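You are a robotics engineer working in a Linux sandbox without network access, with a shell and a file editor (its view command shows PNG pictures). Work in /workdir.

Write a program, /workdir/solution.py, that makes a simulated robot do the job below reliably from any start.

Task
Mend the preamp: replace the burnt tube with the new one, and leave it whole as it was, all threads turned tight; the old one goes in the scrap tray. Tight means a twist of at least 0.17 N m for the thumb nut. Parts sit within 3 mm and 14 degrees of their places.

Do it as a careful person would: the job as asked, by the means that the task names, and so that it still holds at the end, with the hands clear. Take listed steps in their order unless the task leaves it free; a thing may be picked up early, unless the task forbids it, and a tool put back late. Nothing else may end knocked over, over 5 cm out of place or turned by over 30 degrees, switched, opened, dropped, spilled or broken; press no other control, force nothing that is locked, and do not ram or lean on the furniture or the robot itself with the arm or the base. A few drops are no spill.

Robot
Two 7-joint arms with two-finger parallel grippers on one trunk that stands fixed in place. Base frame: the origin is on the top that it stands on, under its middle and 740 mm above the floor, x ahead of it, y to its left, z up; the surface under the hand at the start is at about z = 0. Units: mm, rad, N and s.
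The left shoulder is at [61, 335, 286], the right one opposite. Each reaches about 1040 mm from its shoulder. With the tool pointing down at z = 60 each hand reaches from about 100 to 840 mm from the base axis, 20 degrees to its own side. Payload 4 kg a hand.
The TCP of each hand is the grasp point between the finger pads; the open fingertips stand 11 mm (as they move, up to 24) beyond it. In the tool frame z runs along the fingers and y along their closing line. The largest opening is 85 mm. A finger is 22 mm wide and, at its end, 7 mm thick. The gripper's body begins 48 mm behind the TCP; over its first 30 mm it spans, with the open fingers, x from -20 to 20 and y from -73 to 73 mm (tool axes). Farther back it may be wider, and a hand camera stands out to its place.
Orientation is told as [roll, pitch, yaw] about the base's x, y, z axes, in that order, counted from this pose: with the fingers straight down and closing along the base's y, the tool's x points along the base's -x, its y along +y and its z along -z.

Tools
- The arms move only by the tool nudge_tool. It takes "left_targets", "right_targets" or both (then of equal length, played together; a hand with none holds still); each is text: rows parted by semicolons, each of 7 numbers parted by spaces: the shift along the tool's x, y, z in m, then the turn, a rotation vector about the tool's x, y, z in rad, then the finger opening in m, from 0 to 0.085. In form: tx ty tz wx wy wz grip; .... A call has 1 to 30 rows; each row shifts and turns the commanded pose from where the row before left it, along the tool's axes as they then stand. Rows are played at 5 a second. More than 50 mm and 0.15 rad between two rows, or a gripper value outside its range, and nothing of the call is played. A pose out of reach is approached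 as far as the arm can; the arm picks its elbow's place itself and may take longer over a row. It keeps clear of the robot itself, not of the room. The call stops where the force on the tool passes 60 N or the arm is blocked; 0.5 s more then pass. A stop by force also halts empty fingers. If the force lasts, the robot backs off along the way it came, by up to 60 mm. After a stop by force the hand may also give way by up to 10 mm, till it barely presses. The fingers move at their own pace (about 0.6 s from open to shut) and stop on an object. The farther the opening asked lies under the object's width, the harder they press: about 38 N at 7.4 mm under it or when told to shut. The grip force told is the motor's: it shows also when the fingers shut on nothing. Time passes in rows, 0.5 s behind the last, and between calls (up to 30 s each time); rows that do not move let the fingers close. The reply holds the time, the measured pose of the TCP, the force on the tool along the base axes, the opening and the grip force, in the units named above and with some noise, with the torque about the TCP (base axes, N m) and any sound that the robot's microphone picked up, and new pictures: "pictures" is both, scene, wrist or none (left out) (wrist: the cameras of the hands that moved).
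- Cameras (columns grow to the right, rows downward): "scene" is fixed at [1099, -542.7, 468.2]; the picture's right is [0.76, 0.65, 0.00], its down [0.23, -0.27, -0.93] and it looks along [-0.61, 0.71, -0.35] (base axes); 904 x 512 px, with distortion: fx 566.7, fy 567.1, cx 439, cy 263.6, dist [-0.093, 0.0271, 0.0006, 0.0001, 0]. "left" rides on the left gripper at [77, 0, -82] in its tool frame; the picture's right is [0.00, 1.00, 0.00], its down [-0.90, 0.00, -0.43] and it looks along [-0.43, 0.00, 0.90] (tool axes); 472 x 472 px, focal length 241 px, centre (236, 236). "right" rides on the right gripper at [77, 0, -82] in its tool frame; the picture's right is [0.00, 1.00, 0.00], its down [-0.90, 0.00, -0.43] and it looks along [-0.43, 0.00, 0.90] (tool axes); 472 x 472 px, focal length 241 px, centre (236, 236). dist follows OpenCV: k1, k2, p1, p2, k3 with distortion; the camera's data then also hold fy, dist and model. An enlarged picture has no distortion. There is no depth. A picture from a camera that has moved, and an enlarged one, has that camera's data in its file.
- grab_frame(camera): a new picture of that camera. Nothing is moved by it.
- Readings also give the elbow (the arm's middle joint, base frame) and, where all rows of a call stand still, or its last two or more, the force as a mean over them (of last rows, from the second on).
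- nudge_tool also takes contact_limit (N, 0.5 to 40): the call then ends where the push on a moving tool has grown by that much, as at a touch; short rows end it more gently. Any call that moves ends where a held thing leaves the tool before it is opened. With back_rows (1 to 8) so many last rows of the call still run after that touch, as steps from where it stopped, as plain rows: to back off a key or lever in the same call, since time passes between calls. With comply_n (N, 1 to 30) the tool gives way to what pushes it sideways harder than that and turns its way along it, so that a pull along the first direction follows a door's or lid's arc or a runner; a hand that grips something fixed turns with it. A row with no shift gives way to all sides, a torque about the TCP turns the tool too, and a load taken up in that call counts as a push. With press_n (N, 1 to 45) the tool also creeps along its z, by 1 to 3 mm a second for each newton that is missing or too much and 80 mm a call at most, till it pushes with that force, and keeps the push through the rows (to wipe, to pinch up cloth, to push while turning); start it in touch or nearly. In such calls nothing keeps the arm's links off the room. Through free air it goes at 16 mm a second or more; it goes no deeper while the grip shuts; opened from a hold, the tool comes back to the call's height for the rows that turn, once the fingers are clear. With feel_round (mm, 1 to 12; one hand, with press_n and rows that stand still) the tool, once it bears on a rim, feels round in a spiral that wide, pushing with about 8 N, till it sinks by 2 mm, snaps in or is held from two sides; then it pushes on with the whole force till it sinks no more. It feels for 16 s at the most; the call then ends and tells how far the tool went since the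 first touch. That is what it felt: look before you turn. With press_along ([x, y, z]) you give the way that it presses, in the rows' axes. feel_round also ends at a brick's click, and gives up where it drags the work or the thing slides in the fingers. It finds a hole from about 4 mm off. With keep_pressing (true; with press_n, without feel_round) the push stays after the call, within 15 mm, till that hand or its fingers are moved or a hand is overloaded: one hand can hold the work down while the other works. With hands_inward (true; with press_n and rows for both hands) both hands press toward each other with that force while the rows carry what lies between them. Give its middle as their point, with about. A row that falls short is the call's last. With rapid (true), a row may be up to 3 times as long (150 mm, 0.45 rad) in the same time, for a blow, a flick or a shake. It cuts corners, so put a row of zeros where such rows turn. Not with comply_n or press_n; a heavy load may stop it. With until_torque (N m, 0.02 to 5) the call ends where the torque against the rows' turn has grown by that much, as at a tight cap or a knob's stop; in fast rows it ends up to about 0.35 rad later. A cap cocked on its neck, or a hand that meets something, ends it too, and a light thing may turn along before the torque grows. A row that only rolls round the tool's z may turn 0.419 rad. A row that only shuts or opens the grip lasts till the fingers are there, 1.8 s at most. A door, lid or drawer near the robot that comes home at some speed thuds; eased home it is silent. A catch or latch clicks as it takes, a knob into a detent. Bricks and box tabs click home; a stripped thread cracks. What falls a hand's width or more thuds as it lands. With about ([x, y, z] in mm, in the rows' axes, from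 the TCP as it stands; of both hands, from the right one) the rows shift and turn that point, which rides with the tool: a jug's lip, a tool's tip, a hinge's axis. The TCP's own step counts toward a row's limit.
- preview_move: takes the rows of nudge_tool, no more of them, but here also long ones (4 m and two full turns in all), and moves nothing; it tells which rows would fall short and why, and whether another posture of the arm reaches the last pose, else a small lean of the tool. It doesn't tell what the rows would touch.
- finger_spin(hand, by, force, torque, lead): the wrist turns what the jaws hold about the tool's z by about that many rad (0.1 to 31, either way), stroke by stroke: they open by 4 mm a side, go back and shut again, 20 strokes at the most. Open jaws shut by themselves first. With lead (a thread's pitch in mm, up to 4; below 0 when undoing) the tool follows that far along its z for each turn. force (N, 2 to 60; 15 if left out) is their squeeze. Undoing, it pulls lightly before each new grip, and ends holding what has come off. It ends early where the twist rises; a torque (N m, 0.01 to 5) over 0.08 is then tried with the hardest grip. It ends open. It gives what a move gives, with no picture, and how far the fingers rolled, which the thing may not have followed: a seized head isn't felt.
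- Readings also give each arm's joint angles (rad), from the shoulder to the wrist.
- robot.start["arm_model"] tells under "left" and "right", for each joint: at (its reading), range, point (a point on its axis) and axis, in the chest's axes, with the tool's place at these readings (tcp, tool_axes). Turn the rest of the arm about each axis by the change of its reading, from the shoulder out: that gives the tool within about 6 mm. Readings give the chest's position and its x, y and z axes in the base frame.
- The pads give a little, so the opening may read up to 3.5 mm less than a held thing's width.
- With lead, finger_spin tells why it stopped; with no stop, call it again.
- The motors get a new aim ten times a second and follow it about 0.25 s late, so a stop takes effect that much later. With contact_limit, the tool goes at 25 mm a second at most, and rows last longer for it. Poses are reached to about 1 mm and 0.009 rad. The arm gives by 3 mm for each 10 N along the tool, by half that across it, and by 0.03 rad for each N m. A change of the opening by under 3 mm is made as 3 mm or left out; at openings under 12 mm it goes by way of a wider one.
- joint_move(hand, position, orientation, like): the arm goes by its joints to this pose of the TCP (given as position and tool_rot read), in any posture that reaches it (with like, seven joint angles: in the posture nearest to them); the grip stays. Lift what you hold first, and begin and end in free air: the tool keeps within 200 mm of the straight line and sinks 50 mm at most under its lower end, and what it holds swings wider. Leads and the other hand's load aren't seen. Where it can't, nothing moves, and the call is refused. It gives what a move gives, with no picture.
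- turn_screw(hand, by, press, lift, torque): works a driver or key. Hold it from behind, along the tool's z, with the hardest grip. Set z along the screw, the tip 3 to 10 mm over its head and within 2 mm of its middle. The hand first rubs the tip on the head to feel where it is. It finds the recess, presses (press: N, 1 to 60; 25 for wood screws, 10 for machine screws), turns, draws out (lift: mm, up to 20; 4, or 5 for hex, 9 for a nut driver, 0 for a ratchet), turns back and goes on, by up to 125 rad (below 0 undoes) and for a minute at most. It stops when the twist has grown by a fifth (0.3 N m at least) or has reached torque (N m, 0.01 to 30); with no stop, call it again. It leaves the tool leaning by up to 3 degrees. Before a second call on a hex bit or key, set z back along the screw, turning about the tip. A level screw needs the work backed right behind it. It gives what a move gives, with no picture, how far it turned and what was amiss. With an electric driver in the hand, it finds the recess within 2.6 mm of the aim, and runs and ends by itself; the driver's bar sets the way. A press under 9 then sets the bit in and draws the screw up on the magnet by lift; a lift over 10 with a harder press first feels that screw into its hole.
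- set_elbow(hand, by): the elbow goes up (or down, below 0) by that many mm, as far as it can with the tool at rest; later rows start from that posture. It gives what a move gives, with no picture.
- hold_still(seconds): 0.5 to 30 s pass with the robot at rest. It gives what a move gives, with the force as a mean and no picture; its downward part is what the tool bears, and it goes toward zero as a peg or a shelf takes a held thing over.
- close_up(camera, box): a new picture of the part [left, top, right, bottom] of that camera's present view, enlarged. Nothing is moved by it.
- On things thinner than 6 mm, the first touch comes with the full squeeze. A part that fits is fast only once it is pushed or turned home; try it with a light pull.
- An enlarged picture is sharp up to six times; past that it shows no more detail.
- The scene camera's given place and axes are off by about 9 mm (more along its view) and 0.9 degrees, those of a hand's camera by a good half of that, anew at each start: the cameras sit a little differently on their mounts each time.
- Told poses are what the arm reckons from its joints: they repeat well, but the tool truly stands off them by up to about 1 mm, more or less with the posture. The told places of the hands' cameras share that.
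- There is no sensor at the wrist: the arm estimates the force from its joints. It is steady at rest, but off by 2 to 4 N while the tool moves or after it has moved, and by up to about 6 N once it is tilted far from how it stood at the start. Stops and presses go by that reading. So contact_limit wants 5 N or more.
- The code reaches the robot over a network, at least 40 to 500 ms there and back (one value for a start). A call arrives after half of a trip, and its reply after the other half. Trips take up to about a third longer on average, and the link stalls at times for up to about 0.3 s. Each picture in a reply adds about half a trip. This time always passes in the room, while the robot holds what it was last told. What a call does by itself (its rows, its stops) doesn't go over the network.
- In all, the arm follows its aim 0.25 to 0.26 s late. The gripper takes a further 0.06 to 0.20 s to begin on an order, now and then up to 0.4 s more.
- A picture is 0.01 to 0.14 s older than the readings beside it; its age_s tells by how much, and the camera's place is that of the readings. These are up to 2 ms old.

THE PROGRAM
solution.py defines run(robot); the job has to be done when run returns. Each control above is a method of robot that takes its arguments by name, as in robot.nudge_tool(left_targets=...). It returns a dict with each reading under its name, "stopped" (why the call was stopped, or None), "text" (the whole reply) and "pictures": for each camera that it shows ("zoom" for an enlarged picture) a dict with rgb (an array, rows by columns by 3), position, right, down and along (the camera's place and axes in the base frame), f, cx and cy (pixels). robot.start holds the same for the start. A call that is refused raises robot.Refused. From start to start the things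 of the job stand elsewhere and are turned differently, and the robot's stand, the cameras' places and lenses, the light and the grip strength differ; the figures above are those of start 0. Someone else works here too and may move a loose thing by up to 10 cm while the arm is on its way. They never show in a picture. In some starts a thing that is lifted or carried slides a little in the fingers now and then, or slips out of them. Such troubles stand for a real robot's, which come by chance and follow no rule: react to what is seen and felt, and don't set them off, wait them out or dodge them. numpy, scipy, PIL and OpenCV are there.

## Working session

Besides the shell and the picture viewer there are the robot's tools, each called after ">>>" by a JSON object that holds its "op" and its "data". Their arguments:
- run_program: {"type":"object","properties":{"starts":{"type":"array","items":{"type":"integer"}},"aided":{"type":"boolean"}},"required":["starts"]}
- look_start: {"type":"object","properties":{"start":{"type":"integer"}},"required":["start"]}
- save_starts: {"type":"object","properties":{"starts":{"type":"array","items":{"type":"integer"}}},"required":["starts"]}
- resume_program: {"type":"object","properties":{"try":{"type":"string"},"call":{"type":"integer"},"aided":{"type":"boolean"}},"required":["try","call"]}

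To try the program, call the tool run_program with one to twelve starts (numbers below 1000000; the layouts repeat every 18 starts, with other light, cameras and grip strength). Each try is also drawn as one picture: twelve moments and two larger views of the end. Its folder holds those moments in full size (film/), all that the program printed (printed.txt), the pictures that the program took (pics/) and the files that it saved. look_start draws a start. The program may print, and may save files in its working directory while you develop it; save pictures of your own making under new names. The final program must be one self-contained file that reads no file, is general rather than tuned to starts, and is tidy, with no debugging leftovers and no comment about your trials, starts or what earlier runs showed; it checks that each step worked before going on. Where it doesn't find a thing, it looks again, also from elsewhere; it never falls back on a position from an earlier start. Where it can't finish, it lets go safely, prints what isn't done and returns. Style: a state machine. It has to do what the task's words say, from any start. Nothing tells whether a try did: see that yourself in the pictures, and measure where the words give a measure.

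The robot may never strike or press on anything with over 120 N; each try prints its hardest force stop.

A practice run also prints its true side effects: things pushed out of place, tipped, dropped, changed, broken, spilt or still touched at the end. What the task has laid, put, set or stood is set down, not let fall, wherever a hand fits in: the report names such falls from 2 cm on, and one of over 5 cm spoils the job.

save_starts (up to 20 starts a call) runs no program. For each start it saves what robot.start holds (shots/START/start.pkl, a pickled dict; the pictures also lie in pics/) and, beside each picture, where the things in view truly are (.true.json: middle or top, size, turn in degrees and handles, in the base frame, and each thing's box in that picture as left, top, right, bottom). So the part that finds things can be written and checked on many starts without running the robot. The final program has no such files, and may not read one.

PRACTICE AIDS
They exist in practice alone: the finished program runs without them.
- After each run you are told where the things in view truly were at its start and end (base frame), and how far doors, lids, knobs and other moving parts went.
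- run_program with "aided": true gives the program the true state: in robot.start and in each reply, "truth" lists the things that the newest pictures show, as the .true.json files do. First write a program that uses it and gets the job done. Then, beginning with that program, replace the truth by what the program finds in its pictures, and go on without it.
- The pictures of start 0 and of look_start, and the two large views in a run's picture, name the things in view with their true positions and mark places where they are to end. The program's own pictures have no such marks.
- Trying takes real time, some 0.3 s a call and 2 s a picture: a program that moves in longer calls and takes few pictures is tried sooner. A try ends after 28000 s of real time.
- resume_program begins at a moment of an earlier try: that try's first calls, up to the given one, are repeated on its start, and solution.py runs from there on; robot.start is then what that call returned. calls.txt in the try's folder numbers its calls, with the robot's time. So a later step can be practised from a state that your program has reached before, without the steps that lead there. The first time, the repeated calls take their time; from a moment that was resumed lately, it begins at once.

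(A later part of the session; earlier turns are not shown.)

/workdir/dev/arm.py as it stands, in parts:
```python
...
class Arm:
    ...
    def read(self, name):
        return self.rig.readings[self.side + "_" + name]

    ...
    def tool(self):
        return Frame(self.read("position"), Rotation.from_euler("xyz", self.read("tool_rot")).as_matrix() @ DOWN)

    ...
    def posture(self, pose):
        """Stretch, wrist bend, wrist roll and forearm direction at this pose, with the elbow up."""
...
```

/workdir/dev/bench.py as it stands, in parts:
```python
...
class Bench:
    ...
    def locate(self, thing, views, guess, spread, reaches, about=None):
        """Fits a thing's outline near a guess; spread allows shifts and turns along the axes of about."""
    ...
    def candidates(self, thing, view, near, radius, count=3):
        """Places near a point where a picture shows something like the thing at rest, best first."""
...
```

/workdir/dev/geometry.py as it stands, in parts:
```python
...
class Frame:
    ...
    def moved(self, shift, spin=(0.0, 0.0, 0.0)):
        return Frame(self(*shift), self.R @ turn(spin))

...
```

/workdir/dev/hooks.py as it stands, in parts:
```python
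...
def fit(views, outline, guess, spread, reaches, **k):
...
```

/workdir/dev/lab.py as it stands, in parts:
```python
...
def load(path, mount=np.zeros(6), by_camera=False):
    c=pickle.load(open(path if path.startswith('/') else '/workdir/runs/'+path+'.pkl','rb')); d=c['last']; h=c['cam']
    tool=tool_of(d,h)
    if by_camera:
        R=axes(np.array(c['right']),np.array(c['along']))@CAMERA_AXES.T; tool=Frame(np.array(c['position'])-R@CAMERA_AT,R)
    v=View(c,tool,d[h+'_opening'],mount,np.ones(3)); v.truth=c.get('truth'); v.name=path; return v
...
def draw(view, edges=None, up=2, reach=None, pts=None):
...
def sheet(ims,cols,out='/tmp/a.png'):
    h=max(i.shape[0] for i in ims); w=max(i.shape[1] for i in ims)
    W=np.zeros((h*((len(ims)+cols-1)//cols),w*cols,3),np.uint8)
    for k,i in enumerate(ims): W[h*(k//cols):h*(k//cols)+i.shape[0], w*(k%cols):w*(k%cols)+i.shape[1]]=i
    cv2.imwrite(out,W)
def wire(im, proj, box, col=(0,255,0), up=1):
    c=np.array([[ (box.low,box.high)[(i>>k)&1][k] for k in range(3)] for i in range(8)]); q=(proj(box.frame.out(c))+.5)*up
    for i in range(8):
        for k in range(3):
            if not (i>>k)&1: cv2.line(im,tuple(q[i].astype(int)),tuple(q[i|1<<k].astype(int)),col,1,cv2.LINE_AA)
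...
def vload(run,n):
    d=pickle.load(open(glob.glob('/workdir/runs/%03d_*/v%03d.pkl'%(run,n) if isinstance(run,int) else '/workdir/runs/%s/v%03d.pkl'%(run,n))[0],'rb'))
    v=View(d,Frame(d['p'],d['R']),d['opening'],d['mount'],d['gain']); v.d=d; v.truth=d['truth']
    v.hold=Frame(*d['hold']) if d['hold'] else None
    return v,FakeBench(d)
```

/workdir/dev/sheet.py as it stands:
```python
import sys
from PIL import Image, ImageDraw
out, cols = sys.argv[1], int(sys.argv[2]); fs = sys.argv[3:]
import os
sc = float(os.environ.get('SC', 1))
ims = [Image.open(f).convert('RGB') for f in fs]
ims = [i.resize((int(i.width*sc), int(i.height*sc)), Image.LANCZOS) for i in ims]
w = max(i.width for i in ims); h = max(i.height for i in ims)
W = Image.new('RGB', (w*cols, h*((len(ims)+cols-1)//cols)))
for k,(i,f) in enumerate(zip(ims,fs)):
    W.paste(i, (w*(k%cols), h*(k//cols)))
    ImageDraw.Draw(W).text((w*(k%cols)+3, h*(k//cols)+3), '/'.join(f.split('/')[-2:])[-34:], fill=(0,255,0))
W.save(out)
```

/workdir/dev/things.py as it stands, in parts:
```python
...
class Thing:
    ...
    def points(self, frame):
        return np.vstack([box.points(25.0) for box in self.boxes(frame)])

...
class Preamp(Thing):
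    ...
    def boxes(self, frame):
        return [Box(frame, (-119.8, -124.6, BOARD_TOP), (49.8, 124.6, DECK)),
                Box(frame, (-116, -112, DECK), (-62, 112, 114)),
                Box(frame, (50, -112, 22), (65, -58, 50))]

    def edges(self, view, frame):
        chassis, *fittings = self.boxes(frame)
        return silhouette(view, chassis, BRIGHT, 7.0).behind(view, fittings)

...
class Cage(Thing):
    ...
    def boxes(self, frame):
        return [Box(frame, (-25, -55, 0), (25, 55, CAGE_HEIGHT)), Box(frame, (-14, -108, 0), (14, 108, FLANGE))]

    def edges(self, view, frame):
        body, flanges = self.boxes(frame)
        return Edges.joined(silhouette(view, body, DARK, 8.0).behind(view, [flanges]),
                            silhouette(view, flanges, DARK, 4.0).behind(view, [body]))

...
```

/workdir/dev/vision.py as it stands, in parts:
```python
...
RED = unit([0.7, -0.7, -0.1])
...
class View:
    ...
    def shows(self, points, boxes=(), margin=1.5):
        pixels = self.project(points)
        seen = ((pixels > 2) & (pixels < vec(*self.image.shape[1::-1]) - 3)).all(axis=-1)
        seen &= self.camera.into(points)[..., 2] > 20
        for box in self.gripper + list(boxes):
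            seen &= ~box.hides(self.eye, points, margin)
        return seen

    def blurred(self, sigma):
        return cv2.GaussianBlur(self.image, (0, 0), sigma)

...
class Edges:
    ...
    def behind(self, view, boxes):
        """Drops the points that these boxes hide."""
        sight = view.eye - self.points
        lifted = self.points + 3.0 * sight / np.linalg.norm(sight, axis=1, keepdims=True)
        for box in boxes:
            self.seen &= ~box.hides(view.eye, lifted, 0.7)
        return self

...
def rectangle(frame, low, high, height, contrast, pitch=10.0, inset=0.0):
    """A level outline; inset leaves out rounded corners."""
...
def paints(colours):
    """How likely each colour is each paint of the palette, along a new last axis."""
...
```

>>> {"op": "run_program", "data": {"starts": [18,19,20,21,22,23,24,25,26], "aided": true}}

```text
start 18: the program ran to its end; ended at 75 s after 31 calls; force stops 0; side effects: none; picture: runs/027_start18/film.png
truly, at the start (base frame, mm): tube cage middle [555.0, 10.0, 106.0], turned 90.0 degrees; tube middle [555.0, -15.0, 96.0], turned 90.0 degrees; tube middle [584.0, -240.0, 24.0], turned -90.0 degrees; thumb nut middle [555.0, -84.0, 73.0], turned 90.0 degrees; thumb nut middle [555.0, 104.0, 73.0], turned 90.0 degrees; burnt tube middle [555.0, 35.0, 96.0], turned 90.0 degrees; scrap tray top [560.0, 225.0, 13.0], turned 90.0 degrees; preamp leaflet middle [250.0, 20.0, 133.0], turned 90.0 degrees; tube preamp middle [527.0, 10.0, 61.0], turned 90.0 degrees
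truly, at the end (base frame, mm): tube cage middle [555.0, 10.0, 106.0], turned 90.0 degrees; tube middle [555.0, -15.0, 96.0], turned 90.0 degrees; tube middle [584.0, -240.0, 24.0], turned -90.0 degrees; thumb nut middle [555.0, -84.0, 73.0], turned 90.0 degrees; thumb nut middle [555.0, 104.0, 73.0], turned 90.0 degrees; burnt tube middle [555.0, 35.0, 96.0], turned 90.0 degrees; scrap tray top [560.0, 225.0, 13.0], turned 90.0 degrees; scrap tray middle [560.0, 225.0, 20.0], turned 90.0 degrees; tube preamp middle [527.0, 10.0, 61.0], turned 90.0 degrees; brown work board middle [560.0, 20.0, 13.0], turned 90.0 degrees; preamp leaflet middle [250.0, 20.0, 133.0], turned 90.0 degrees; teal band shirt middle [351.0, 581.0, 35.0], its own corners (two of the hem, then the upper outer ends) [[291.0, 557.0, 1.0], [341.0, 604.0, 1.0], [457.0, 571.0, 1.0], [375.0, 542.0, 1.0]], the middle of its top edge [367.0, 560.0, 77.0], 17% lying open

start 19: the program ran to its end; ended at 69 s after 32 calls; force stops 0; side effects: none; picture: runs/027_start19/film.png
truly, at the start (base frame, mm): tube cage middle [555.0, 60.0, 106.0], turned 90.0 degrees; tube middle [555.0, 35.0, 96.0], turned 90.0 degrees; tube middle [599.0, -233.0, 19.0], turned -156.0 degrees; thumb nut middle [555.0, -34.0, 73.0], turned 90.0 degrees; thumb nut middle [555.0, 154.0, 73.0], turned 90.0 degrees; burnt tube middle [555.0, 85.0, 96.0], turned 90.0 degrees; scrap tray top [560.0, 275.0, 13.0], turned 90.0 degrees; preamp leaflet middle [250.0, 70.0, 133.0], turned 90.0 degrees; tube preamp middle [527.0, 60.0, 61.0], turned 90.0 degrees; scrap tray middle [560.0, 275.0, 20.0], turned 90.0 degrees; brown work board middle [560.0, 70.0, 13.0], turned 90.0 degrees
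truly, at the end (base frame, mm): tube cage middle [555.0, 60.0, 106.0], turned 90.0 degrees; tube middle [555.0, 35.0, 96.0], turned 90.0 degrees; tube middle [599.0, -233.0, 19.0], turned -156.0 degrees; thumb nut middle [555.0, -34.0, 73.0], turned 90.0 degrees; thumb nut middle [555.0, 154.0, 73.0], turned 90.0 degrees; burnt tube middle [555.0, 85.0, 96.0], turned 90.0 degrees; scrap tray top [560.0, 275.0, 13.0], turned 90.0 degrees; scrap tray middle [560.0, 275.0, 20.0], turned 90.0 degrees; tube preamp middle [527.0, 60.0, 61.0], turned 90.0 degrees; brown work board middle [560.0, 70.0, 13.0], turned 90.0 degrees; preamp leaflet middle [250.0, 70.0, 133.0], turned 90.0 degrees; teal band shirt middle [351.0, 631.0, 35.0], its own corners (two of the hem, then the upper outer ends) [[291.0, 607.0, 1.0], [342.0, 654.0, 1.0], [457.0, 620.0, 1.0], [376.0, 592.0, 1.0]], the middle of its top edge [367.0, 610.0, 77.0], 17% lying open

start 20: the program ran to its end; ended at 67 s after 31 calls; force stops 0; side effects: none; picture: runs/027_start20/film.png
truly, at the start (base frame, mm): tube cage middle [555.0, 10.0, 106.0], turned 90.0 degrees; tube middle [555.0, -15.0, 96.0], turned 90.0 degrees; tube middle [522.0, -169.0, 24.0], turned -12.0 degrees; thumb nut middle [555.0, -84.0, 73.0], turned 90.0 degrees; thumb nut middle [555.0, 104.0, 73.0], turned 90.0 degrees; burnt tube middle [555.0, 35.0, 96.0], turned 90.0 degrees; scrap tray top [560.0, 225.0, 13.0], turned 90.0 degrees; preamp leaflet middle [250.0, 20.0, 133.0], turned 90.0 degrees; scrap tray middle [560.0, 225.0, 20.0], turned 90.0 degrees; tube preamp middle [527.0, 10.0, 61.0], turned 90.0 degrees; brown work board middle [560.0, 20.0, 13.0], turned 90.0 degrees
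truly, at the end (base frame, mm): tube cage middle [555.0, 10.0, 106.0], turned 90.0 degrees; tube middle [555.0, -15.0, 96.0], turned 90.0 degrees; tube middle [522.0, -169.0, 24.0], turned -12.0 degrees; thumb nut middle [555.0, -84.0, 73.0], turned 90.0 degrees; thumb nut middle [555.0, 104.0, 73.0], turned 90.0 degrees; burnt tube middle [555.0, 35.0, 96.0], turned 90.0 degrees; scrap tray top [560.0, 225.0, 13.0], turned 90.0 degrees; scrap tray middle [560.0, 225.0, 20.0], turned 90.0 degrees; tube preamp middle [527.0, 10.0, 61.0], turned 90.0 degrees; brown work board middle [560.0, 20.0, 13.0], turned 90.0 degrees; preamp leaflet middle [250.0, 20.0, 133.0], turned 90.0 degrees; teal band shirt middle [351.0, 581.0, 35.0], its own corners (two of the hem, then the upper outer ends) [[291.0, 557.0, 1.0], [342.0, 604.0, 1.0], [457.0, 570.0, 1.0], [376.0, 542.0, 1.0]], the middle of its top edge [367.0, 560.0, 77.0], 17% lying open

start 21: the program ran to its end; ended at 74 s after 31 calls; force stops 0; side effects: none; picture: runs/027_start21/film.png
truly, at the start (base frame, mm): tube cage middle [555.0, 10.0, 106.0], turned 90.0 degrees; tube middle [555.0, -15.0, 96.0], turned 90.0 degrees; tube middle [463.0, -213.0, 24.0], turned -141.0 degrees; thumb nut middle [555.0, -84.0, 73.0], turned 90.0 degrees; thumb nut middle [555.0, 104.0, 73.0], turned 90.0 degrees; burnt tube middle [555.0, 35.0, 96.0], turned 90.0 degrees; scrap tray top [560.0, 225.0, 13.0], turned 90.0 degrees; tube preamp middle [527.0, 10.0, 61.0], turned 90.0 degrees; preamp leaflet middle [250.0, 20.0, 133.0], turned 90.0 degrees; scrap tray middle [560.0, 225.0, 20.0], turned 90.0 degrees; brown work board middle [560.0, 20.0, 13.0], turned 90.0 degrees
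truly, at the end (base frame, mm): tube cage middle [555.0, 10.0, 106.0], turned 90.0 degrees; tube middle [555.0, -15.0, 96.0], turned 90.0 degrees; tube middle [463.0, -213.0, 24.0], turned -141.0 degrees; thumb nut middle [555.0, -84.0, 73.0], turned 90.0 degrees; thumb nut middle [555.0, 104.0, 73.0], turned 90.0 degrees; burnt tube middle [555.0, 35.0, 96.0], turned 90.0 degrees; scrap tray top [560.0, 225.0, 13.0], turned 90.0 degrees; scrap tray middle [560.0, 225.0, 20.0], turned 90.0 degrees; tube preamp middle [527.0, 10.0, 61.0], turned 90.0 degrees; brown work board middle [560.0, 20.0, 13.0], turned 90.0 degrees; preamp leaflet middle [250.0, 20.0, 133.0], turned 90.0 degrees; teal band shirt middle [351.0, 581.0, 35.0], its own corners (two of the hem, then the upper outer ends) [[291.0, 557.0, 1.0], [341.0, 604.0, 1.0], [457.0, 571.0, 1.0], [375.0, 542.0, 1.0]], the middle of its top edge [367.0, 560.0, 77.0], 17% lying open

start 22: the program ran to its end; ended at 69 s after 31 calls; force stops 0; side effects: none; picture: runs/027_start22/film.png
truly, at the start (base frame, mm): tube cage middle [555.0, -40.0, 106.0], turned 90.0 degrees; tube middle [555.0, -65.0, 96.0], turned 90.0 degrees; tube middle [507.0, -346.0, 15.0], turned -96.0 degrees; thumb nut middle [555.0, -134.0, 73.0], turned 90.0 degrees; thumb nut middle [555.0, 54.0, 73.0], turned 90.0 degrees; burnt tube middle [555.0, -15.0, 96.0], turned 90.0 degrees; scrap tray top [560.0, 175.0, 13.0], turned 90.0 degrees; preamp leaflet middle [250.0, -30.0, 133.0], turned 90.0 degrees; tube preamp middle [527.0, -40.0, 61.0], turned 90.0 degrees; scrap tray middle [560.0, 175.0, 20.0], turned 90.0 degrees; brown work board middle [560.0, -30.0, 13.0], turned 90.0 degrees
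truly, at the end (base frame, mm): tube cage middle [555.0, -40.0, 106.0], turned 90.0 degrees; tube middle [555.0, -65.0, 96.0], turned 90.0 degrees; tube middle [507.0, -346.0, 15.0], turned -96.0 degrees; thumb nut middle [555.0, -134.0, 73.0], turned 90.0 degrees; thumb nut middle [555.0, 54.0, 73.0], turned 90.0 degrees; burnt tube middle [555.0, -15.0, 96.0], turned 90.0 degrees; scrap tray top [560.0, 175.0, 13.0], turned 90.0 degrees; scrap tray middle [560.0, 175.0, 20.0], turned 90.0 degrees; tube preamp middle [527.0, -40.0, 61.0], turned 90.0 degrees; brown work board middle [560.0, -30.0, 13.0], turned 90.0 degrees; preamp leaflet middle [250.0, -30.0, 133.0], turned 90.0 degrees; teal band shirt middle [351.0, 531.0, 35.0], its own corners (two of the hem, then the upper outer ends) [[291.0, 507.0, 1.0], [341.0, 554.0, 1.0], [457.0, 521.0, 1.0], [375.0, 492.0, 1.0]], the middle of its top edge [367.0, 510.0, 77.0], 17% lying open

start 23: the program ran to its end; ended at 64 s after 28 calls; force stops 0; side effects: none; picture: runs/027_start23/film.png
truly, at the start (base frame, mm): tube cage middle [456.0, 46.0, 106.0], turned 135.0 degrees; tube middle [474.0, 28.0, 96.0], turned 135.0 degrees; tube middle [731.0, -155.0, 15.0], turned 170.0 degrees; thumb nut middle [523.0, -21.0, 73.0], turned 135.0 degrees; thumb nut middle [390.0, 112.0, 73.0], turned 135.0 degrees; burnt tube middle [438.0, 64.0, 96.0], turned 135.0 degrees; scrap tray top [308.0, 202.0, 13.0], turned 135.0 degrees; preamp leaflet middle [234.0, -162.0, 133.0], turned 135.0 degrees; scrap tray middle [308.0, 202.0, 20.0], turned 135.0 degrees; tube preamp middle [436.0, 26.0, 61.0], turned 135.0 degrees; brown work board middle [453.0, 57.0, 13.0], turned 135.0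 degrees
truly, at the end (base frame, mm): tube cage middle [456.0, 46.0, 106.0], turned 135.0 degrees; tube middle [474.0, 28.0, 96.0], turned 135.0 degrees; tube middle [731.0, -155.0, 15.0], turned 170.0 degrees; thumb nut middle [523.0, -21.0, 73.0], turned 135.0 degrees; thumb nut middle [390.0, 112.0, 73.0], turned 135.0 degrees; burnt tube middle [438.0, 64.0, 96.0], turned 135.0 degrees; scrap tray top [308.0, 202.0, 13.0], turned 135.0 degrees; scrap tray middle [308.0, 202.0, 20.0], turned 135.0 degrees; tube preamp middle [436.0, 26.0, 61.0], turned 135.0 degrees; brown work board middle [453.0, 57.0, 13.0], turned 135.0 degrees; preamp leaflet middle [234.0, -162.0, 133.0], turned 135.0 degrees; teal band shirt middle [-92.0, 306.0, 35.0], its own corners (two of the hem, then the upper outer ends) [[-117.0, 246.0, 1.0], [-115.0, 315.0, 1.0], [-9.0, 373.0, 1.0], [-47.0, 295.0, 1.0]], the middle of its top edge [-65.0, 302.0, 77.0], 17% lying open

start 24: the program ran to its end; ended at 74 s after 32 calls; force stops 0; side effects: none; picture: runs/027_start24/film.png
truly, at the start (base frame, mm): tube cage middle [555.0, 60.0, 106.0], turned 90.0 degrees; tube middle [555.0, 35.0, 96.0], turned 90.0 degrees; tube middle [634.0, -122.0, 24.0], turned -93.0 degrees; thumb nut middle [555.0, -34.0, 73.0], turned 90.0 degrees; thumb nut middle [555.0, 154.0, 73.0], turned 90.0 degrees; burnt tube middle [555.0, 85.0, 96.0], turned 90.0 degrees; scrap tray top [560.0, 275.0, 13.0], turned 90.0 degrees; preamp leaflet middle [250.0, 70.0, 133.0], turned 90.0 degrees; tube preamp middle [527.0, 60.0, 61.0], turned 90.0 degrees
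truly, at the end (base frame, mm): tube cage middle [555.0, 60.0, 106.0], turned 90.0 degrees; tube middle [555.0, 35.0, 96.0], turned 90.0 degrees; tube middle [634.0, -122.0, 24.0], turned -93.0 degrees; thumb nut middle [555.0, -34.0, 73.0], turned 90.0 degrees; thumb nut middle [555.0, 154.0, 73.0], turned 90.0 degrees; burnt tube middle [555.0, 85.0, 96.0], turned 90.0 degrees; scrap tray top [560.0, 275.0, 13.0], turned 90.0 degrees; scrap tray middle [560.0, 275.0, 20.0], turned 90.0 degrees; tube preamp middle [527.0, 60.0, 61.0], turned 90.0 degrees; brown work board middle [560.0, 70.0, 13.0], turned 90.0 degrees; preamp leaflet middle [250.0, 70.0, 133.0], turned 90.0 degrees; teal band shirt middle [351.0, 631.0, 35.0], its own corners (two of the hem, then the upper outer ends) [[291.0, 607.0, 1.0], [342.0, 654.0, 1.0], [457.0, 620.0, 1.0], [376.0, 592.0, 1.0]], the middle of its top edge [367.0, 610.0, 77.0], 17% lying open

start 25: the program ran to its end; ended at 68 s after 32 calls; force stops 0; side effects: none; picture: runs/027_start25/film.png
truly, at the start (base frame, mm): tube cage middle [555.0, 110.0, 106.0], turned 90.0 degrees; tube middle [555.0, 85.0, 96.0], turned 90.0 degrees; tube middle [562.0, -293.0, 15.0], turned 96.0 degrees; thumb nut middle [555.0, 16.0, 73.0], turned 90.0 degrees; thumb nut middle [555.0, 204.0, 73.0], turned 90.0 degrees; burnt tube middle [555.0, 135.0, 96.0], turned 90.0 degrees; scrap tray top [560.0, 325.0, 13.0], turned 90.0 degrees; preamp leaflet middle [250.0, 120.0, 133.0], turned 90.0 degrees; tube preamp middle [527.0, 110.0, 61.0], turned 90.0 degrees; brown work board middle [560.0, 120.0, 13.0], turned 90.0 degrees; scrap tray middle [560.0, 325.0, 20.0], turned 90.0 degrees
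truly, at the end (base frame, mm): tube cage middle [555.0, 110.0, 106.0], turned 90.0 degrees; tube middle [555.0, 85.0, 96.0], turned 90.0 degrees; tube middle [562.0, -293.0, 15.0], turned 96.0 degrees; thumb nut middle [555.0, 16.0, 73.0], turned 90.0 degrees; thumb nut middle [555.0, 204.0, 73.0], turned 90.0 degrees; burnt tube middle [555.0, 135.0, 96.0], turned 90.0 degrees; scrap tray top [560.0, 325.0, 13.0], turned 90.0 degrees; scrap tray middle [560.0, 325.0, 20.0], turned 90.0 degrees; tube preamp middle [527.0, 110.0, 61.0], turned 90.0 degrees; brown work board middle [560.0, 120.0, 13.0], turned 90.0 degrees; preamp leaflet middle [250.0, 120.0, 133.0], turned 90.0 degrees; teal band shirt middle [351.0, 681.0, 35.0], its own corners (two of the hem, then the upper outer ends) [[291.0, 657.0, 1.0], [342.0, 704.0, 1.0], [457.0, 670.0, 1.0], [376.0, 642.0, 1.0]], the middle of its top edge [367.0, 660.0, 77.0], 17% lying open

start 26: the program ran to its end; ended at 28 s after 9 calls; force stops 0; side effects: none; picture: runs/027_start26/film.png
truly, at the start (base frame, mm): tube cage middle [505.0, 60.0, 106.0], turned 90.0 degrees; tube middle [505.0, 35.0, 96.0], turned 90.0 degrees; tube middle [442.0, -199.0, 22.0], turned -145.0 degrees; thumb nut middle [505.0, -34.0, 73.0], turned 90.0 degrees; thumb nut middle [505.0, 154.0, 73.0], turned 90.0 degrees; burnt tube middle [505.0, 85.0, 96.0], turned 90.0 degrees; scrap tray top [510.0, 275.0, 13.0], turned 90.0 degrees; preamp leaflet middle [200.0, 69.0, 133.0], turned 90.0 degrees; tube preamp middle [477.0, 60.0, 61.0], turned 90.0 degrees; scrap tray middle [510.0, 275.0, 20.0], turned 90.0 degrees
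truly, at the end (base frame, mm): tube cage middle [505.0, 60.0, 106.0], turned 90.0 degrees; tube middle [505.0, 35.0, 96.0], turned 90.0 degrees; tube middle [442.0, -199.0, 22.0], turned -145.0 degrees; thumb nut middle [505.0, -34.0, 73.0], turned 90.0 degrees; thumb nut middle [505.0, 154.0, 73.0], turned 90.0 degrees; burnt tube middle [505.0, 85.0, 96.0], turned 90.0 degrees; scrap tray top [510.0, 275.0, 13.0], turned 90.0 degrees; tube preamp middle [477.0, 60.0, 61.0], turned 90.0 degrees; brown work board middle [510.0, 70.0, 13.0], turned 90.0 degrees; preamp leaflet middle [200.0, 69.0, 133.0], turned 90.0 degrees; teal band shirt middle [301.0, 631.0, 35.0], its own corners (two of the hem, then the upper outer ends) [[241.0, 607.0, 1.0], [292.0, 654.0, 1.0], [407.0, 620.0, 1.0], [326.0, 592.0, 1.0]], the middle of its top edge [317.0, 610.0, 77.0], 17% lying open; scrap tray middle [510.0, 275.0, 20.0], turned 90.0 degrees
ign)
    ~~~~~~~~~~^^^^^^^^^^^^^^^^^^^^^^^^^^^^^^^^^^^^^^^^^^^^^^^^^^^^^^^^^^^^^^^
  File "solution.py", line 938, in hover
    self.travel(arm, pose, 85.0)
    ~~~~~~~~~~~^^^^^^^^^^^^^^^^^
  File "solution.py", line 902, in travel
    self.fly(arm, goal, grip)
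    ~~~~~~~~^^^^^^^^^^^^^^^^^
  File "solution.py", line 922, in fly
    arm.move(up, over, goal)
    ~~~~~~~~^^^^^^^^^^^^^^^^
  File "solution.py", line 796, in move
    raise Trouble(f"the {self.side} hand did not get to its pose: {stopped or 'it fell short'}")
<run_path>.Trouble: the right hand did not get to its pose: it fell short
```

```bash
cd /workdir/runs; cat 027_start26/trace.txt | cut -c1-220; head -3 027_start26/log.txt; python3 - <<'E'
import pickle
d=pickle.load(open('/workdir/runs/027_start26/s0000.pkl','rb')) if False else None
E
cd ../dev; cat > t2.py <<'E'
exec(open('/workdir/dev/lab.py').read())
cols=np.array([(60,90,150),(120,180,220),(200,220,230),(255,255,255),(130,130,130),(0,0,0),(0,0,255),(0,220,255)],np.uint8)
ims=[]
for s in (18,19,20,22,23,25):
    L=open('/workdir/runs/027_start%d/log.txt'%s).read().split('\n')
    n=[int(l.split()[1]) for l in L if l.startswith('CLOSE')][s%3]
    v,b=vload('027_start%d'%s,n); im=v.blurred(1)*v.gain
    ims+= [cv2.resize(np.clip(im,0,255).astype(np.uint8)[:,:,::-1],(280,280)), cv2.resize(cols[paints(im).argmax(-1)],(280,280))]
sheet(ims,4)
E
python3 t2.py
```

```text
c1 t6.0 nudge_tool right 26 {} p [ 370.3 -440.1  340. ] yaw 0.00 tilt 0.00 off [ 0.3 -0.1 -0. ] 0.003 F [-0.9  0.6 -0.8] Mz 0.14 o 85.2 g 0.1 j [ 1.49 -0.1   1.76  1.73  0.1   1.39  0.26] | 
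c2 t12.6 nudge_tool left 30 {} p [489.8 119.8 290.1] yaw 0.63 tilt 0.01 off [-0.2 -0.2  0.1] 0.005 F [-1.9 -0.4  1.7] Mz 0.23 o 85.2 g 0.1 j [ 0.74  0.44  0.45  1.38 -0.19  1.37 -0.92] | 
c4 t15.7 nudge_tool left 11 {} p [490.6 120.3 220. ] yaw -0.47 tilt 0.00 off [ 0.6  0.3 -0. ] 0.003 F [ 0.6 -0.2  1.1] Mz 0.12 o 85.2 g 0.1 j [ 0.59  0.48  0.21  1.53 -0.11  1.15  0.11] | 
c6 t18.7 nudge_tool left 11 {} p [490.5 119.8 219.9] yaw -1.56 tilt 0.00 off [ 0.5 -0.2 -0.1] 0.005 F [ 0.9 -1.2  0.5] Mz 0.10 o 85.2 g 0.1 j [ 0.41  0.48 -0.06  1.52  0.03  1.14  1.08] | 
c8 t23.7 nudge_tool left 15 {} p [369.6 440.2 340.4] yaw 0.00 tilt 0.00 off [-0.4  0.2  0.4] 0.002 F [ 0.2 -1.4  1. ] Mz 0.01 o 85.2 g 0.0 j [ 0.01  0.04  0.37  1.72 -0.01  1.39  0.36] | 
c9 t27.6 nudge_tool right 17 {} p [472.5 -46.1 295.3] yaw -0.39 tilt 0.00 off [-12.6 -46.9   5.3] 0.043 F [-1.4  1.  -2. ] Mz 0.02 o 85.2 g 0.1 j [ 3.06 -0.89  1.6   1.3   0.9   1.71 -1.65] | 
   fit001 v003 calibrate 0.98 [-4.7  -2.84  7.07 -0.19 -0.3   0.02 -4.72  0.71 -0.22]
   !! c9 the right hand did not get to its pose: it fell short
Traceback (most recent call last):
```

View /tmp/a.png

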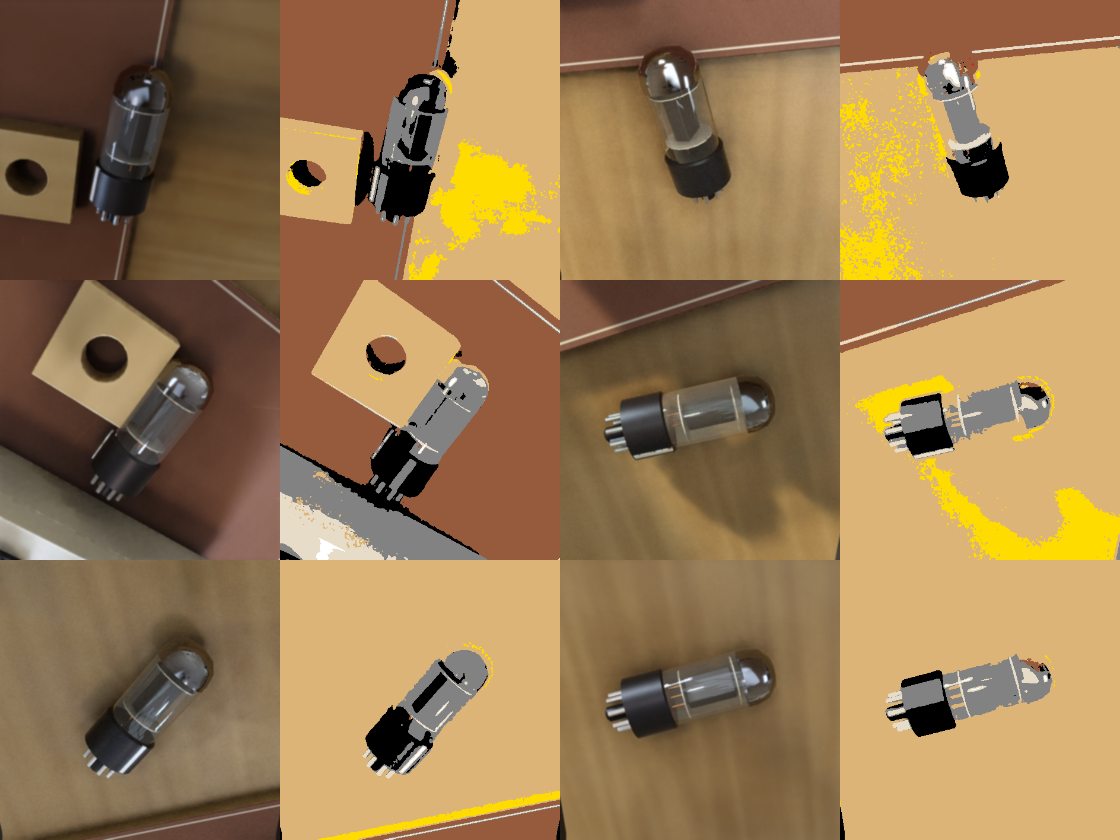

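```bash
cd /workdir/dev
cat > t2.py <<'E'
exec(open('/workdir/dev/lab.py').read())
for s in range(18):
    d=pickle.load(open('/workdir/shots/%d/start.pkl'%s,'rb'))
    print(s,*[ (np.array(d[h+'_position']).round(), np.round(d[h+'_tool_rot'],1), np.round(d[h+'_joint angles'],1)[:3]) for h in ('left','right')])
print([ (j['range']) for j in d['arm_model']['left']['joints']] if 'joints' in d['arm_model']['left'] else d['arm_model']['left'].keys())
E
python3 t2.py | sed 's/array//g; s/  */ /g'; cat > t2.py <<'E'
exec(open('/workdir/dev/lab.py').read())
ims=[]
for r,n in (('026_start8',30),('026_start3',26),('026_start8',37)):
    v,b=vload(r,n); b.tray.frame=b.tray.frame or b.station.moved((5,215,13),(0,0,math.pi/2))
    f,s=b.locate(b.tray,[v],b.tray.frame,b.tray.spread,b.tray.reaches); print(f.p,f.yaw,s)
    ims.append(draw(v,b.tray.edges(v,f).behind(v,b.boxes(b.tray)),1,0.7))
sheet(ims,3)
E
python3 t2.py
```

```text
0 (([351., 136., 413.]), ([0., 0., 0.]), ([ 0.2, 0.1, -0.4])) (([ 439., -136., 332.]), ([0., 0., 0.]), ([-0. , 0.4, -0.7]))
1 (([342., 156., 435.]), ([-0., 0., 0.]), ([ 0.4, 0. , -0.1])) (([368., -80., 373.]), ([ 0., 0., -0.]), ([ 0.5, 0.2, -0.3]))
2 (([412., 203., 352.]), ([-0., -0., -0.]), ([-0.1, 0.2, -0.5])) (([ 439., -137., 333.]), ([ 0., -0., 0.]), ([-0. , 0.4, -0.7]))
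3 (([338., 163., 411.]), ([-0., -0., 0.]), ([ 0.2, 0. , -0.3])) (([ 432., -158., 354.]), ([ 0., -0., 0.]), ([-0.2, 0.3, -0.8]))
4 (([435., 148., 359.]), ([0., 0., 0.]), ([ 0. , 0.3, -0.6])) (([ 393., -240., 389.]), ([ 0., -0., 0.]), ([-0.8, 0.4, -1.5]))
5 (([324., 191., 424.]), ([0., 0., 0.]), ([ 0.5, -0. , -0. ])) (([ 353., -130., 413.]), ([ 0., -0., 0.]), ([ 0.2, 0.1, -0.4]))
6 (([414., 198., 353.]), ([0., 0., 0.]), ([ 0. , 0.2, -0.4])) (([ 358., -114., 434.]), ([-0., 0., 0.]), ([ 0.6, 0.1, -0.1]))
7 (([308., 216., 422.]), ([0., 0., 0.]), ([ 0.7, -0.1, 0.2])) (([374., -45., 405.]), ([-0., 0., -0.]), ([0.7, 0.3, 0. ]))
8 (([473., 268., 356.]), ([-0., -0., 0.]), ([-0.6, 0.4, -1.1])) (([ 499., -335., 356.]), ([-0., 0., 0.]), ([0.6, 0.4, 1. ]))
9 (([408., 212., 361.]), ([0., 0., 0.]), ([-0.1, 0.2, -0.5])) (([ 423., -182., 355.]), ([ 0., -0., 0.]), ([-0.2, 0.3, -0.8]))
10 (([334., 172., 365.]), ([0., 0., 0.]), ([ 0.4, 0. , -0.1])) (([366., -87., 355.]), ([-0., -0., 0.]), ([ 0.5, 0.2, -0.3]))
11 (([422., 183., 367.]), ([0., 0., 0.]), ([ 0. , 0.2, -0.5])) (([367., -87., 341.]), ([ 0., -0., 0.]), ([ 0.4, 0.2, -0.3]))
12 (([307., 217., 409.]), ([0., 0., 0.]), ([ 1.4, -0.2, 0.8])) (([ 374., -335., 390.]), ([ 0., -0., 0.]), ([-1.9, -0.3, -1.4]))
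13 (([334., 172., 401.]), ([0., 0., 0.]), ([ 0.5, 0. , -0. ])) (([ 374., -335., 390.]), ([0., 0., 0.]), ([-1.2, 0.5, -1.8]))
14 (([330., 180., 427.]), ([0., 0., 0.]), ([ 0.5, -0. , 0. ])) (([ 414., -201., 343.]), ([ 0., 0., -0.]), ([-0.5, 0.3, -1.1]))
15 (([356., 122., 384.]), ([0., 0., 0.]), ([ 0.2, 0.1, -0.4])) (([ 358., -117., 384.]), ([ 0., -0., 0.]), ([ 0.2, 0.1, -0.5]))
16 (([349., 140., 382.]), ([0., 0., 0.]), ([ 0.2, 0.1, -0.4])) (([ 360., -109., 424.]), ([ 0., -0., 0.]), ([ 0.6, 0.1, -0. ]))
17 (([400., 226., 383.]), ([0., 0., 0.]), ([-0.7, 0.4, -1.4])) (([365., -92., 363.]), ([-0., 0., 0.]), ([ 0.4, 0.2, -0.3]))
dict_keys(['at', 'range', 'point', 'axis', 'slides', 'tcp', 'tool_axes'])
[508.   268.65  13.  ] 1.5696737888176655 0.1374671700022892
[555.79 224.14  13.  ] 1.5671825790676261 0.0014422411969726538
[507.99 267.88  13.  ] 1.569222405381788 0.14895614718390343
```

View /tmp/a.png

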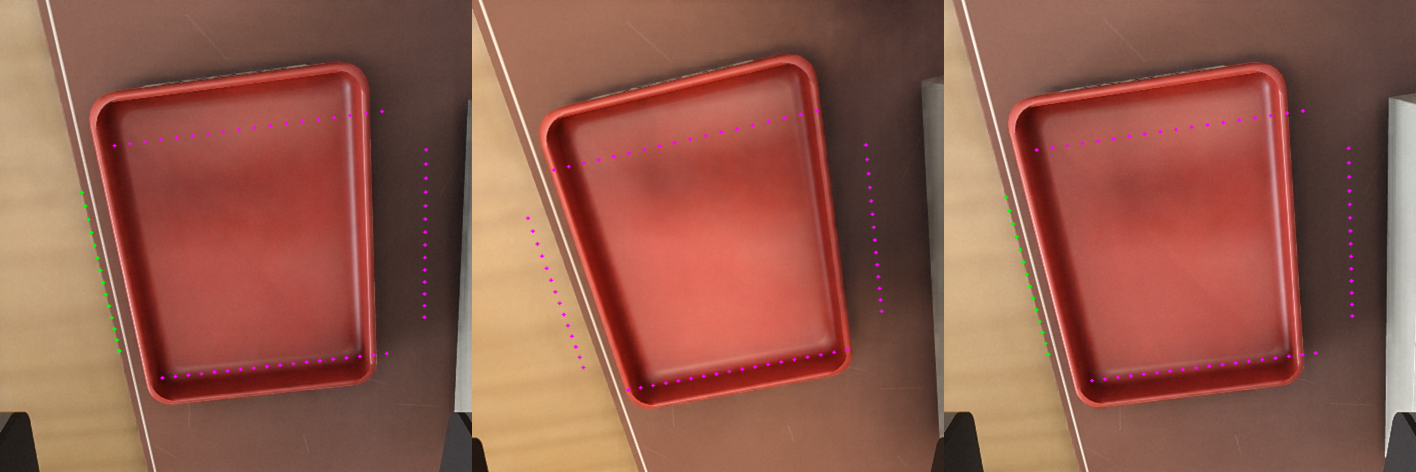

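```bash
cd /workdir/dev; cat > t2.py <<'E'
exec(open('/workdir/dev/lab.py').read())
ims=[]
for r,n in (('026_start8',30),('026_start3',26),('027_start23',13),('027_start22',13)):
    v,b=vload(r,n); f0=b.station.moved((5,215,13))
    def ol(x,view): return rectangle(f0.moved((x[0],x[1],0),(0,0,x[2])),(-x[3],-x[4]),(x[3],x[4]),18.0,RED,7.0,10.0)
    x,s=fit([v],ol,[0,0,0,64,49],[4,4,.1,3,3],(6,4,2.5,1.5,1,0.7)); print(x,s)
    ims.append(cv2.resize(draw(v,ol(x,v),1,0.7),(330,330)))
v,b=vload('026_start3',39); nut=b.nuts[0]; near=nut.frame.p
g=b.candidates(nut,v,near,10,1); print(near,[f.p for f in g]); ims.append(cv2.resize(draw(v,nut.edges(v,g[0]),1,0.7),(330,330)))
cols=np.array([(60,90,150),(120,180,220),(200,220,230),(255,255,255),(130,130,130),(0,0,0),(0,0,255),(0,220,255)],np.uint8)
ims.append(cv2.resize(cols[paints(v.blurred(1)*v.gain).argmax(-1)],(330,330)))
v,b=vload('026_start6',13); e=b.new.edges(v,v.tool@v.hold); im=draw(v,None,1,pts=e.points[e.seen])
for bx in v.gripper: wire(im,v.project,bx)
ims.append(cv2.resize(im,(330,330))); print(v.hold.p,v.hold.R, e.seen.sum(), v.shows(e.points).sum())
sheet(ims,4)
E
python3 t2.py
```

```text
[ 2.01 -0.24  0.   64.91 49.24] 0.9327873196211448
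[ 3.61 -0.13 -0.01 64.93 49.85] 1.0
[-0.56  1.17  0.   64.65 49.78] 1.0
[-0.66 -0.04 -0.   64.86 49.14] 1.0
[ 590.7  -100.85   77.67] [array([ 590.7 , -104.85,   78.  ])]
[-51.77   0.02  11.07] [[ 0.  0.  1.]
 [-0.  1. -0.]
 [-1. -0.  0.]] 73 14
```

View /tmp/a.png

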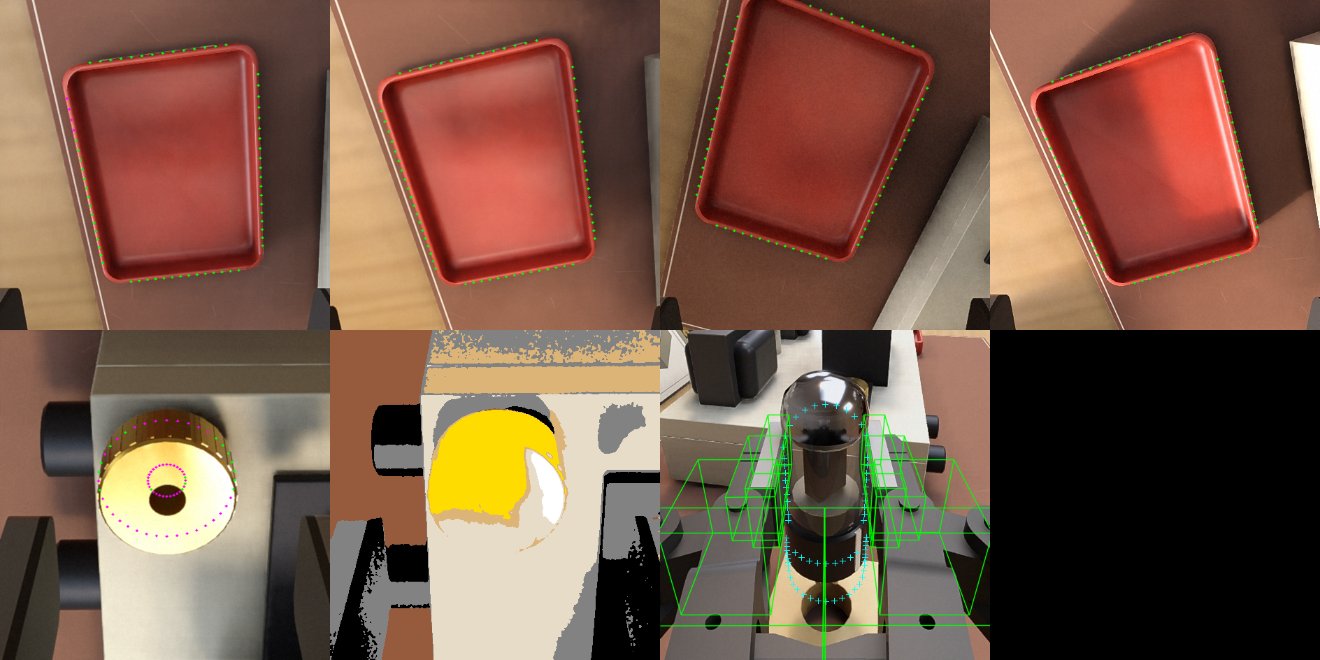

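```bash
cd /workdir/runs; sed -n 6,18p 026_start6/log.txt; grep -E "^c(2[2-9]|3[0-9]|4[0-3]) " 026_start6/trace.txt | cut -c1-150;  SC=0.6 python3 ../dev/sheet.py /tmp/a.png 4 026_start6/f008* 026_start6/f009* 026_start6/f010* 026_start6/f011*
```

```text
   fit005 v003 recognise:scrap_tray 0.59 [-0.85  1.53  2.55]
c15 t38 fetch_new_tube
   fit006 v008 recognise:new_tube 0.33 [-0.8   1.41  0.89  1.76 -2.56]
   fit007 v009 recognise:new_tube 0.19 [ 1.84 -0.06 -0.31  4.14  2.34]
   fit008 v011 recognise:new_tube 0.52 [ 0.59  0.62 -2.42 -0.54 -1.28]
   fit009 v012 take_lying_tube:new_tube 0.57 [ 0.29 -0.35 -0.32 -0.27 -0.33]
   fit010 v012 take_lying_tube:new_tube 0.54 [ 0.45  0.14  0.11  0.12 -0.27]
c32 t68 stand_new_tube right
   fit011 v013 see_load:new_tube 0.00 [0. 0. 0. 0. 0. 0.]
c43 t89 unscrew_nut right thumb nut
   fit012 v014 see_preamp:preamp 0.77 [0.45 2.24 0.16]
   fit013 v015 see_nut_on_stud 0.79 [-0.07 -0.53 -0.66 -0.17  0.02 80.64]
   fit014 v015 see_nut_on_stud:right_thumb_nut 1.00 [ 1.69 -1.2 ]
c22 t52.4 nudge_tool right 8 {} p [ 554.3 -140.6  259.6] yaw 0.37 tilt 0.00 off [-0.2  0.2 -0.4] 0.003 F [ 1.5 -1.4 -1.6] Mz 0.02 o 85.2 g 0.0 j [ 0.3
c24 t55.8 nudge_tool right 8 {} p [ 640.4 -120.8  123. ] yaw 0.36 tilt 0.00 off [-0.1  0.  -0.3] 0.005 F [3.1 0.3 0.8] Mz -0.04 o 85.2 g 0.0 j [ 0.34 
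c26 t57.9 nudge_tool right 2 {} p [ 640.4 -120.8  123.1] yaw 0.36 tilt 0.00 off [-0.1  0.  -0.2] 0.005 F [3.  0.3 0.9] Mz -0.06 o 85.2 g 0.0 j [ 0.34 
c27 t60.5 nudge_tool right 6 {} p [ 646.1 -123.2   74.5] yaw -0.01 tilt 0.02 off [ 0.1  0.  -0.2] 0.003 F [ 1.4  1.2 -1.1] Mz 0.00 o 37.2 g 0.1 j [ 0.
c29 t62.4 nudge_tool right 2 {} p [ 645.8 -123.1   74.1] yaw -0.01 tilt 0.03 off [-0.1  0.  -0.6] 0.002 F [-0.5  1.2 -0.4] Mz -0.03 o 37.2 g 0.0 j [ 0
c30 t65.2 nudge_tool right 10 {'contact_limit': 9.0} p [ 645.6 -123.    34.6] yaw -0.01 tilt 0.03 off [-0.3  0.1 -0.3] 0.000 F [ 1.3 -0.3 -1.6] Mz 0.0
c31 t66.6 nudge_tool right 2 {} p [ 645.6 -123.1   35.1] yaw -0.01 tilt 0.03 off [-0.3  0.   0.2] 0.002 F [ 1.9 -0.3 -1.2] Mz 0.05 o 26.8 g 34.6 j [ 0
c32 t68.2 nudge_tool right 4 {} p [ 646.4 -123.3   60.2] yaw -0.01 tilt 0.03 off [ 0.5 -0.2  0.3] 0.002 F [ 1.2  0.5 -1.7] Mz 0.05 o 26.8 g 34.1 j [ 0
c33 t73.5 nudge_tool right 22 {} p [ 561.7 -150.7  100.8] yaw -1.30 tilt 1.58 off [0.3 0.5 0.1] 0.004 F [-2.4  0.8 -0.3] Mz -0.05 o 26.8 g 34.7 j [-0.
c35 t75.2 nudge_tool right 2 {} p [ 561.1 -150.5   94.7] yaw -1.19 tilt 1.58 off [-0.3  0.6 -0. ] 0.003 F [-1.7  1.4 -0.5] Mz -0.01 o 26.8 g 34.5 j [-
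c36 t76.4 nudge_tool right 2 {} p [ 561.2 -150.7   94.9] yaw -1.24 tilt 1.58 off [-0.2  0.4  0.2] 0.004 F [-1.6  1.5 -0.5] Mz 0.00 o 26.8 g 35.1 j [-0
c37 t77.6 nudge_tool right 2 {} p [ 561.9 -151.4   94.8] yaw -1.24 tilt 1.58 off [0.3 0.2 0.1] 0.004 F [-1.7  1.1 -0.6] Mz -0.04 o 26.8 g 34.5 j [-0.6
c38 t78.9 nudge_tool right 2 {} p [ 561.4 -150.8   94.4] yaw -1.22 tilt 1.58 off [ 0.3  0.6 -0.3] 0.003 F [-1.5  0.8 -0.7] Mz -0.08 o 26.8 g 34.5 j [-
c39 t80.1 nudge_tool right 2 {} p [ 561.1 -152.3   94.3] yaw -1.24 tilt 1.58 off [ 0.  -0.5 -0.4] 0.004 F [-1.5  1.2 -0.6] Mz 0.03 o 26.8 g 34.1 j [-0
c40 t81.3 nudge_tool right 2 {} p [ 561.1 -150.7   94.4] yaw -1.22 tilt 1.58 off [-0.3 -0.1 -0.3] 0.003 F [-1.8  1.2  0. ] Mz 0.03 o 26.8 g 34.7 j [-0
c41 t85.3 nudge_tool right 16 {'contact_limit': 7.0} p [ 561.4 -150.4   71.9] yaw -1.25 tilt 1.58 off [0.  0.3 0.2] 0.003 F [-0.3  0.9  0.2] Mz 0.23 o
c42 t86.7 nudge_tool right 2 {} p [ 561.3 -150.4   71.9] yaw -1.23 tilt 1.58 off [-0.1  0.3  0.2] 0.003 F [-0.5  0.8  0.6] Mz 0.20 o 42.0 g 0.0 j [-0.
c43 t89.0 nudge_tool right 7 {} p [ 561.3 -150.5  141.5] yaw -1.22 tilt 1.57 off [-0.1  0.1 -0.2] 0.001 F [-2.7  3.1 -1.6] Mz -0.22 o 42.0 g 0.1 j [-0
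```

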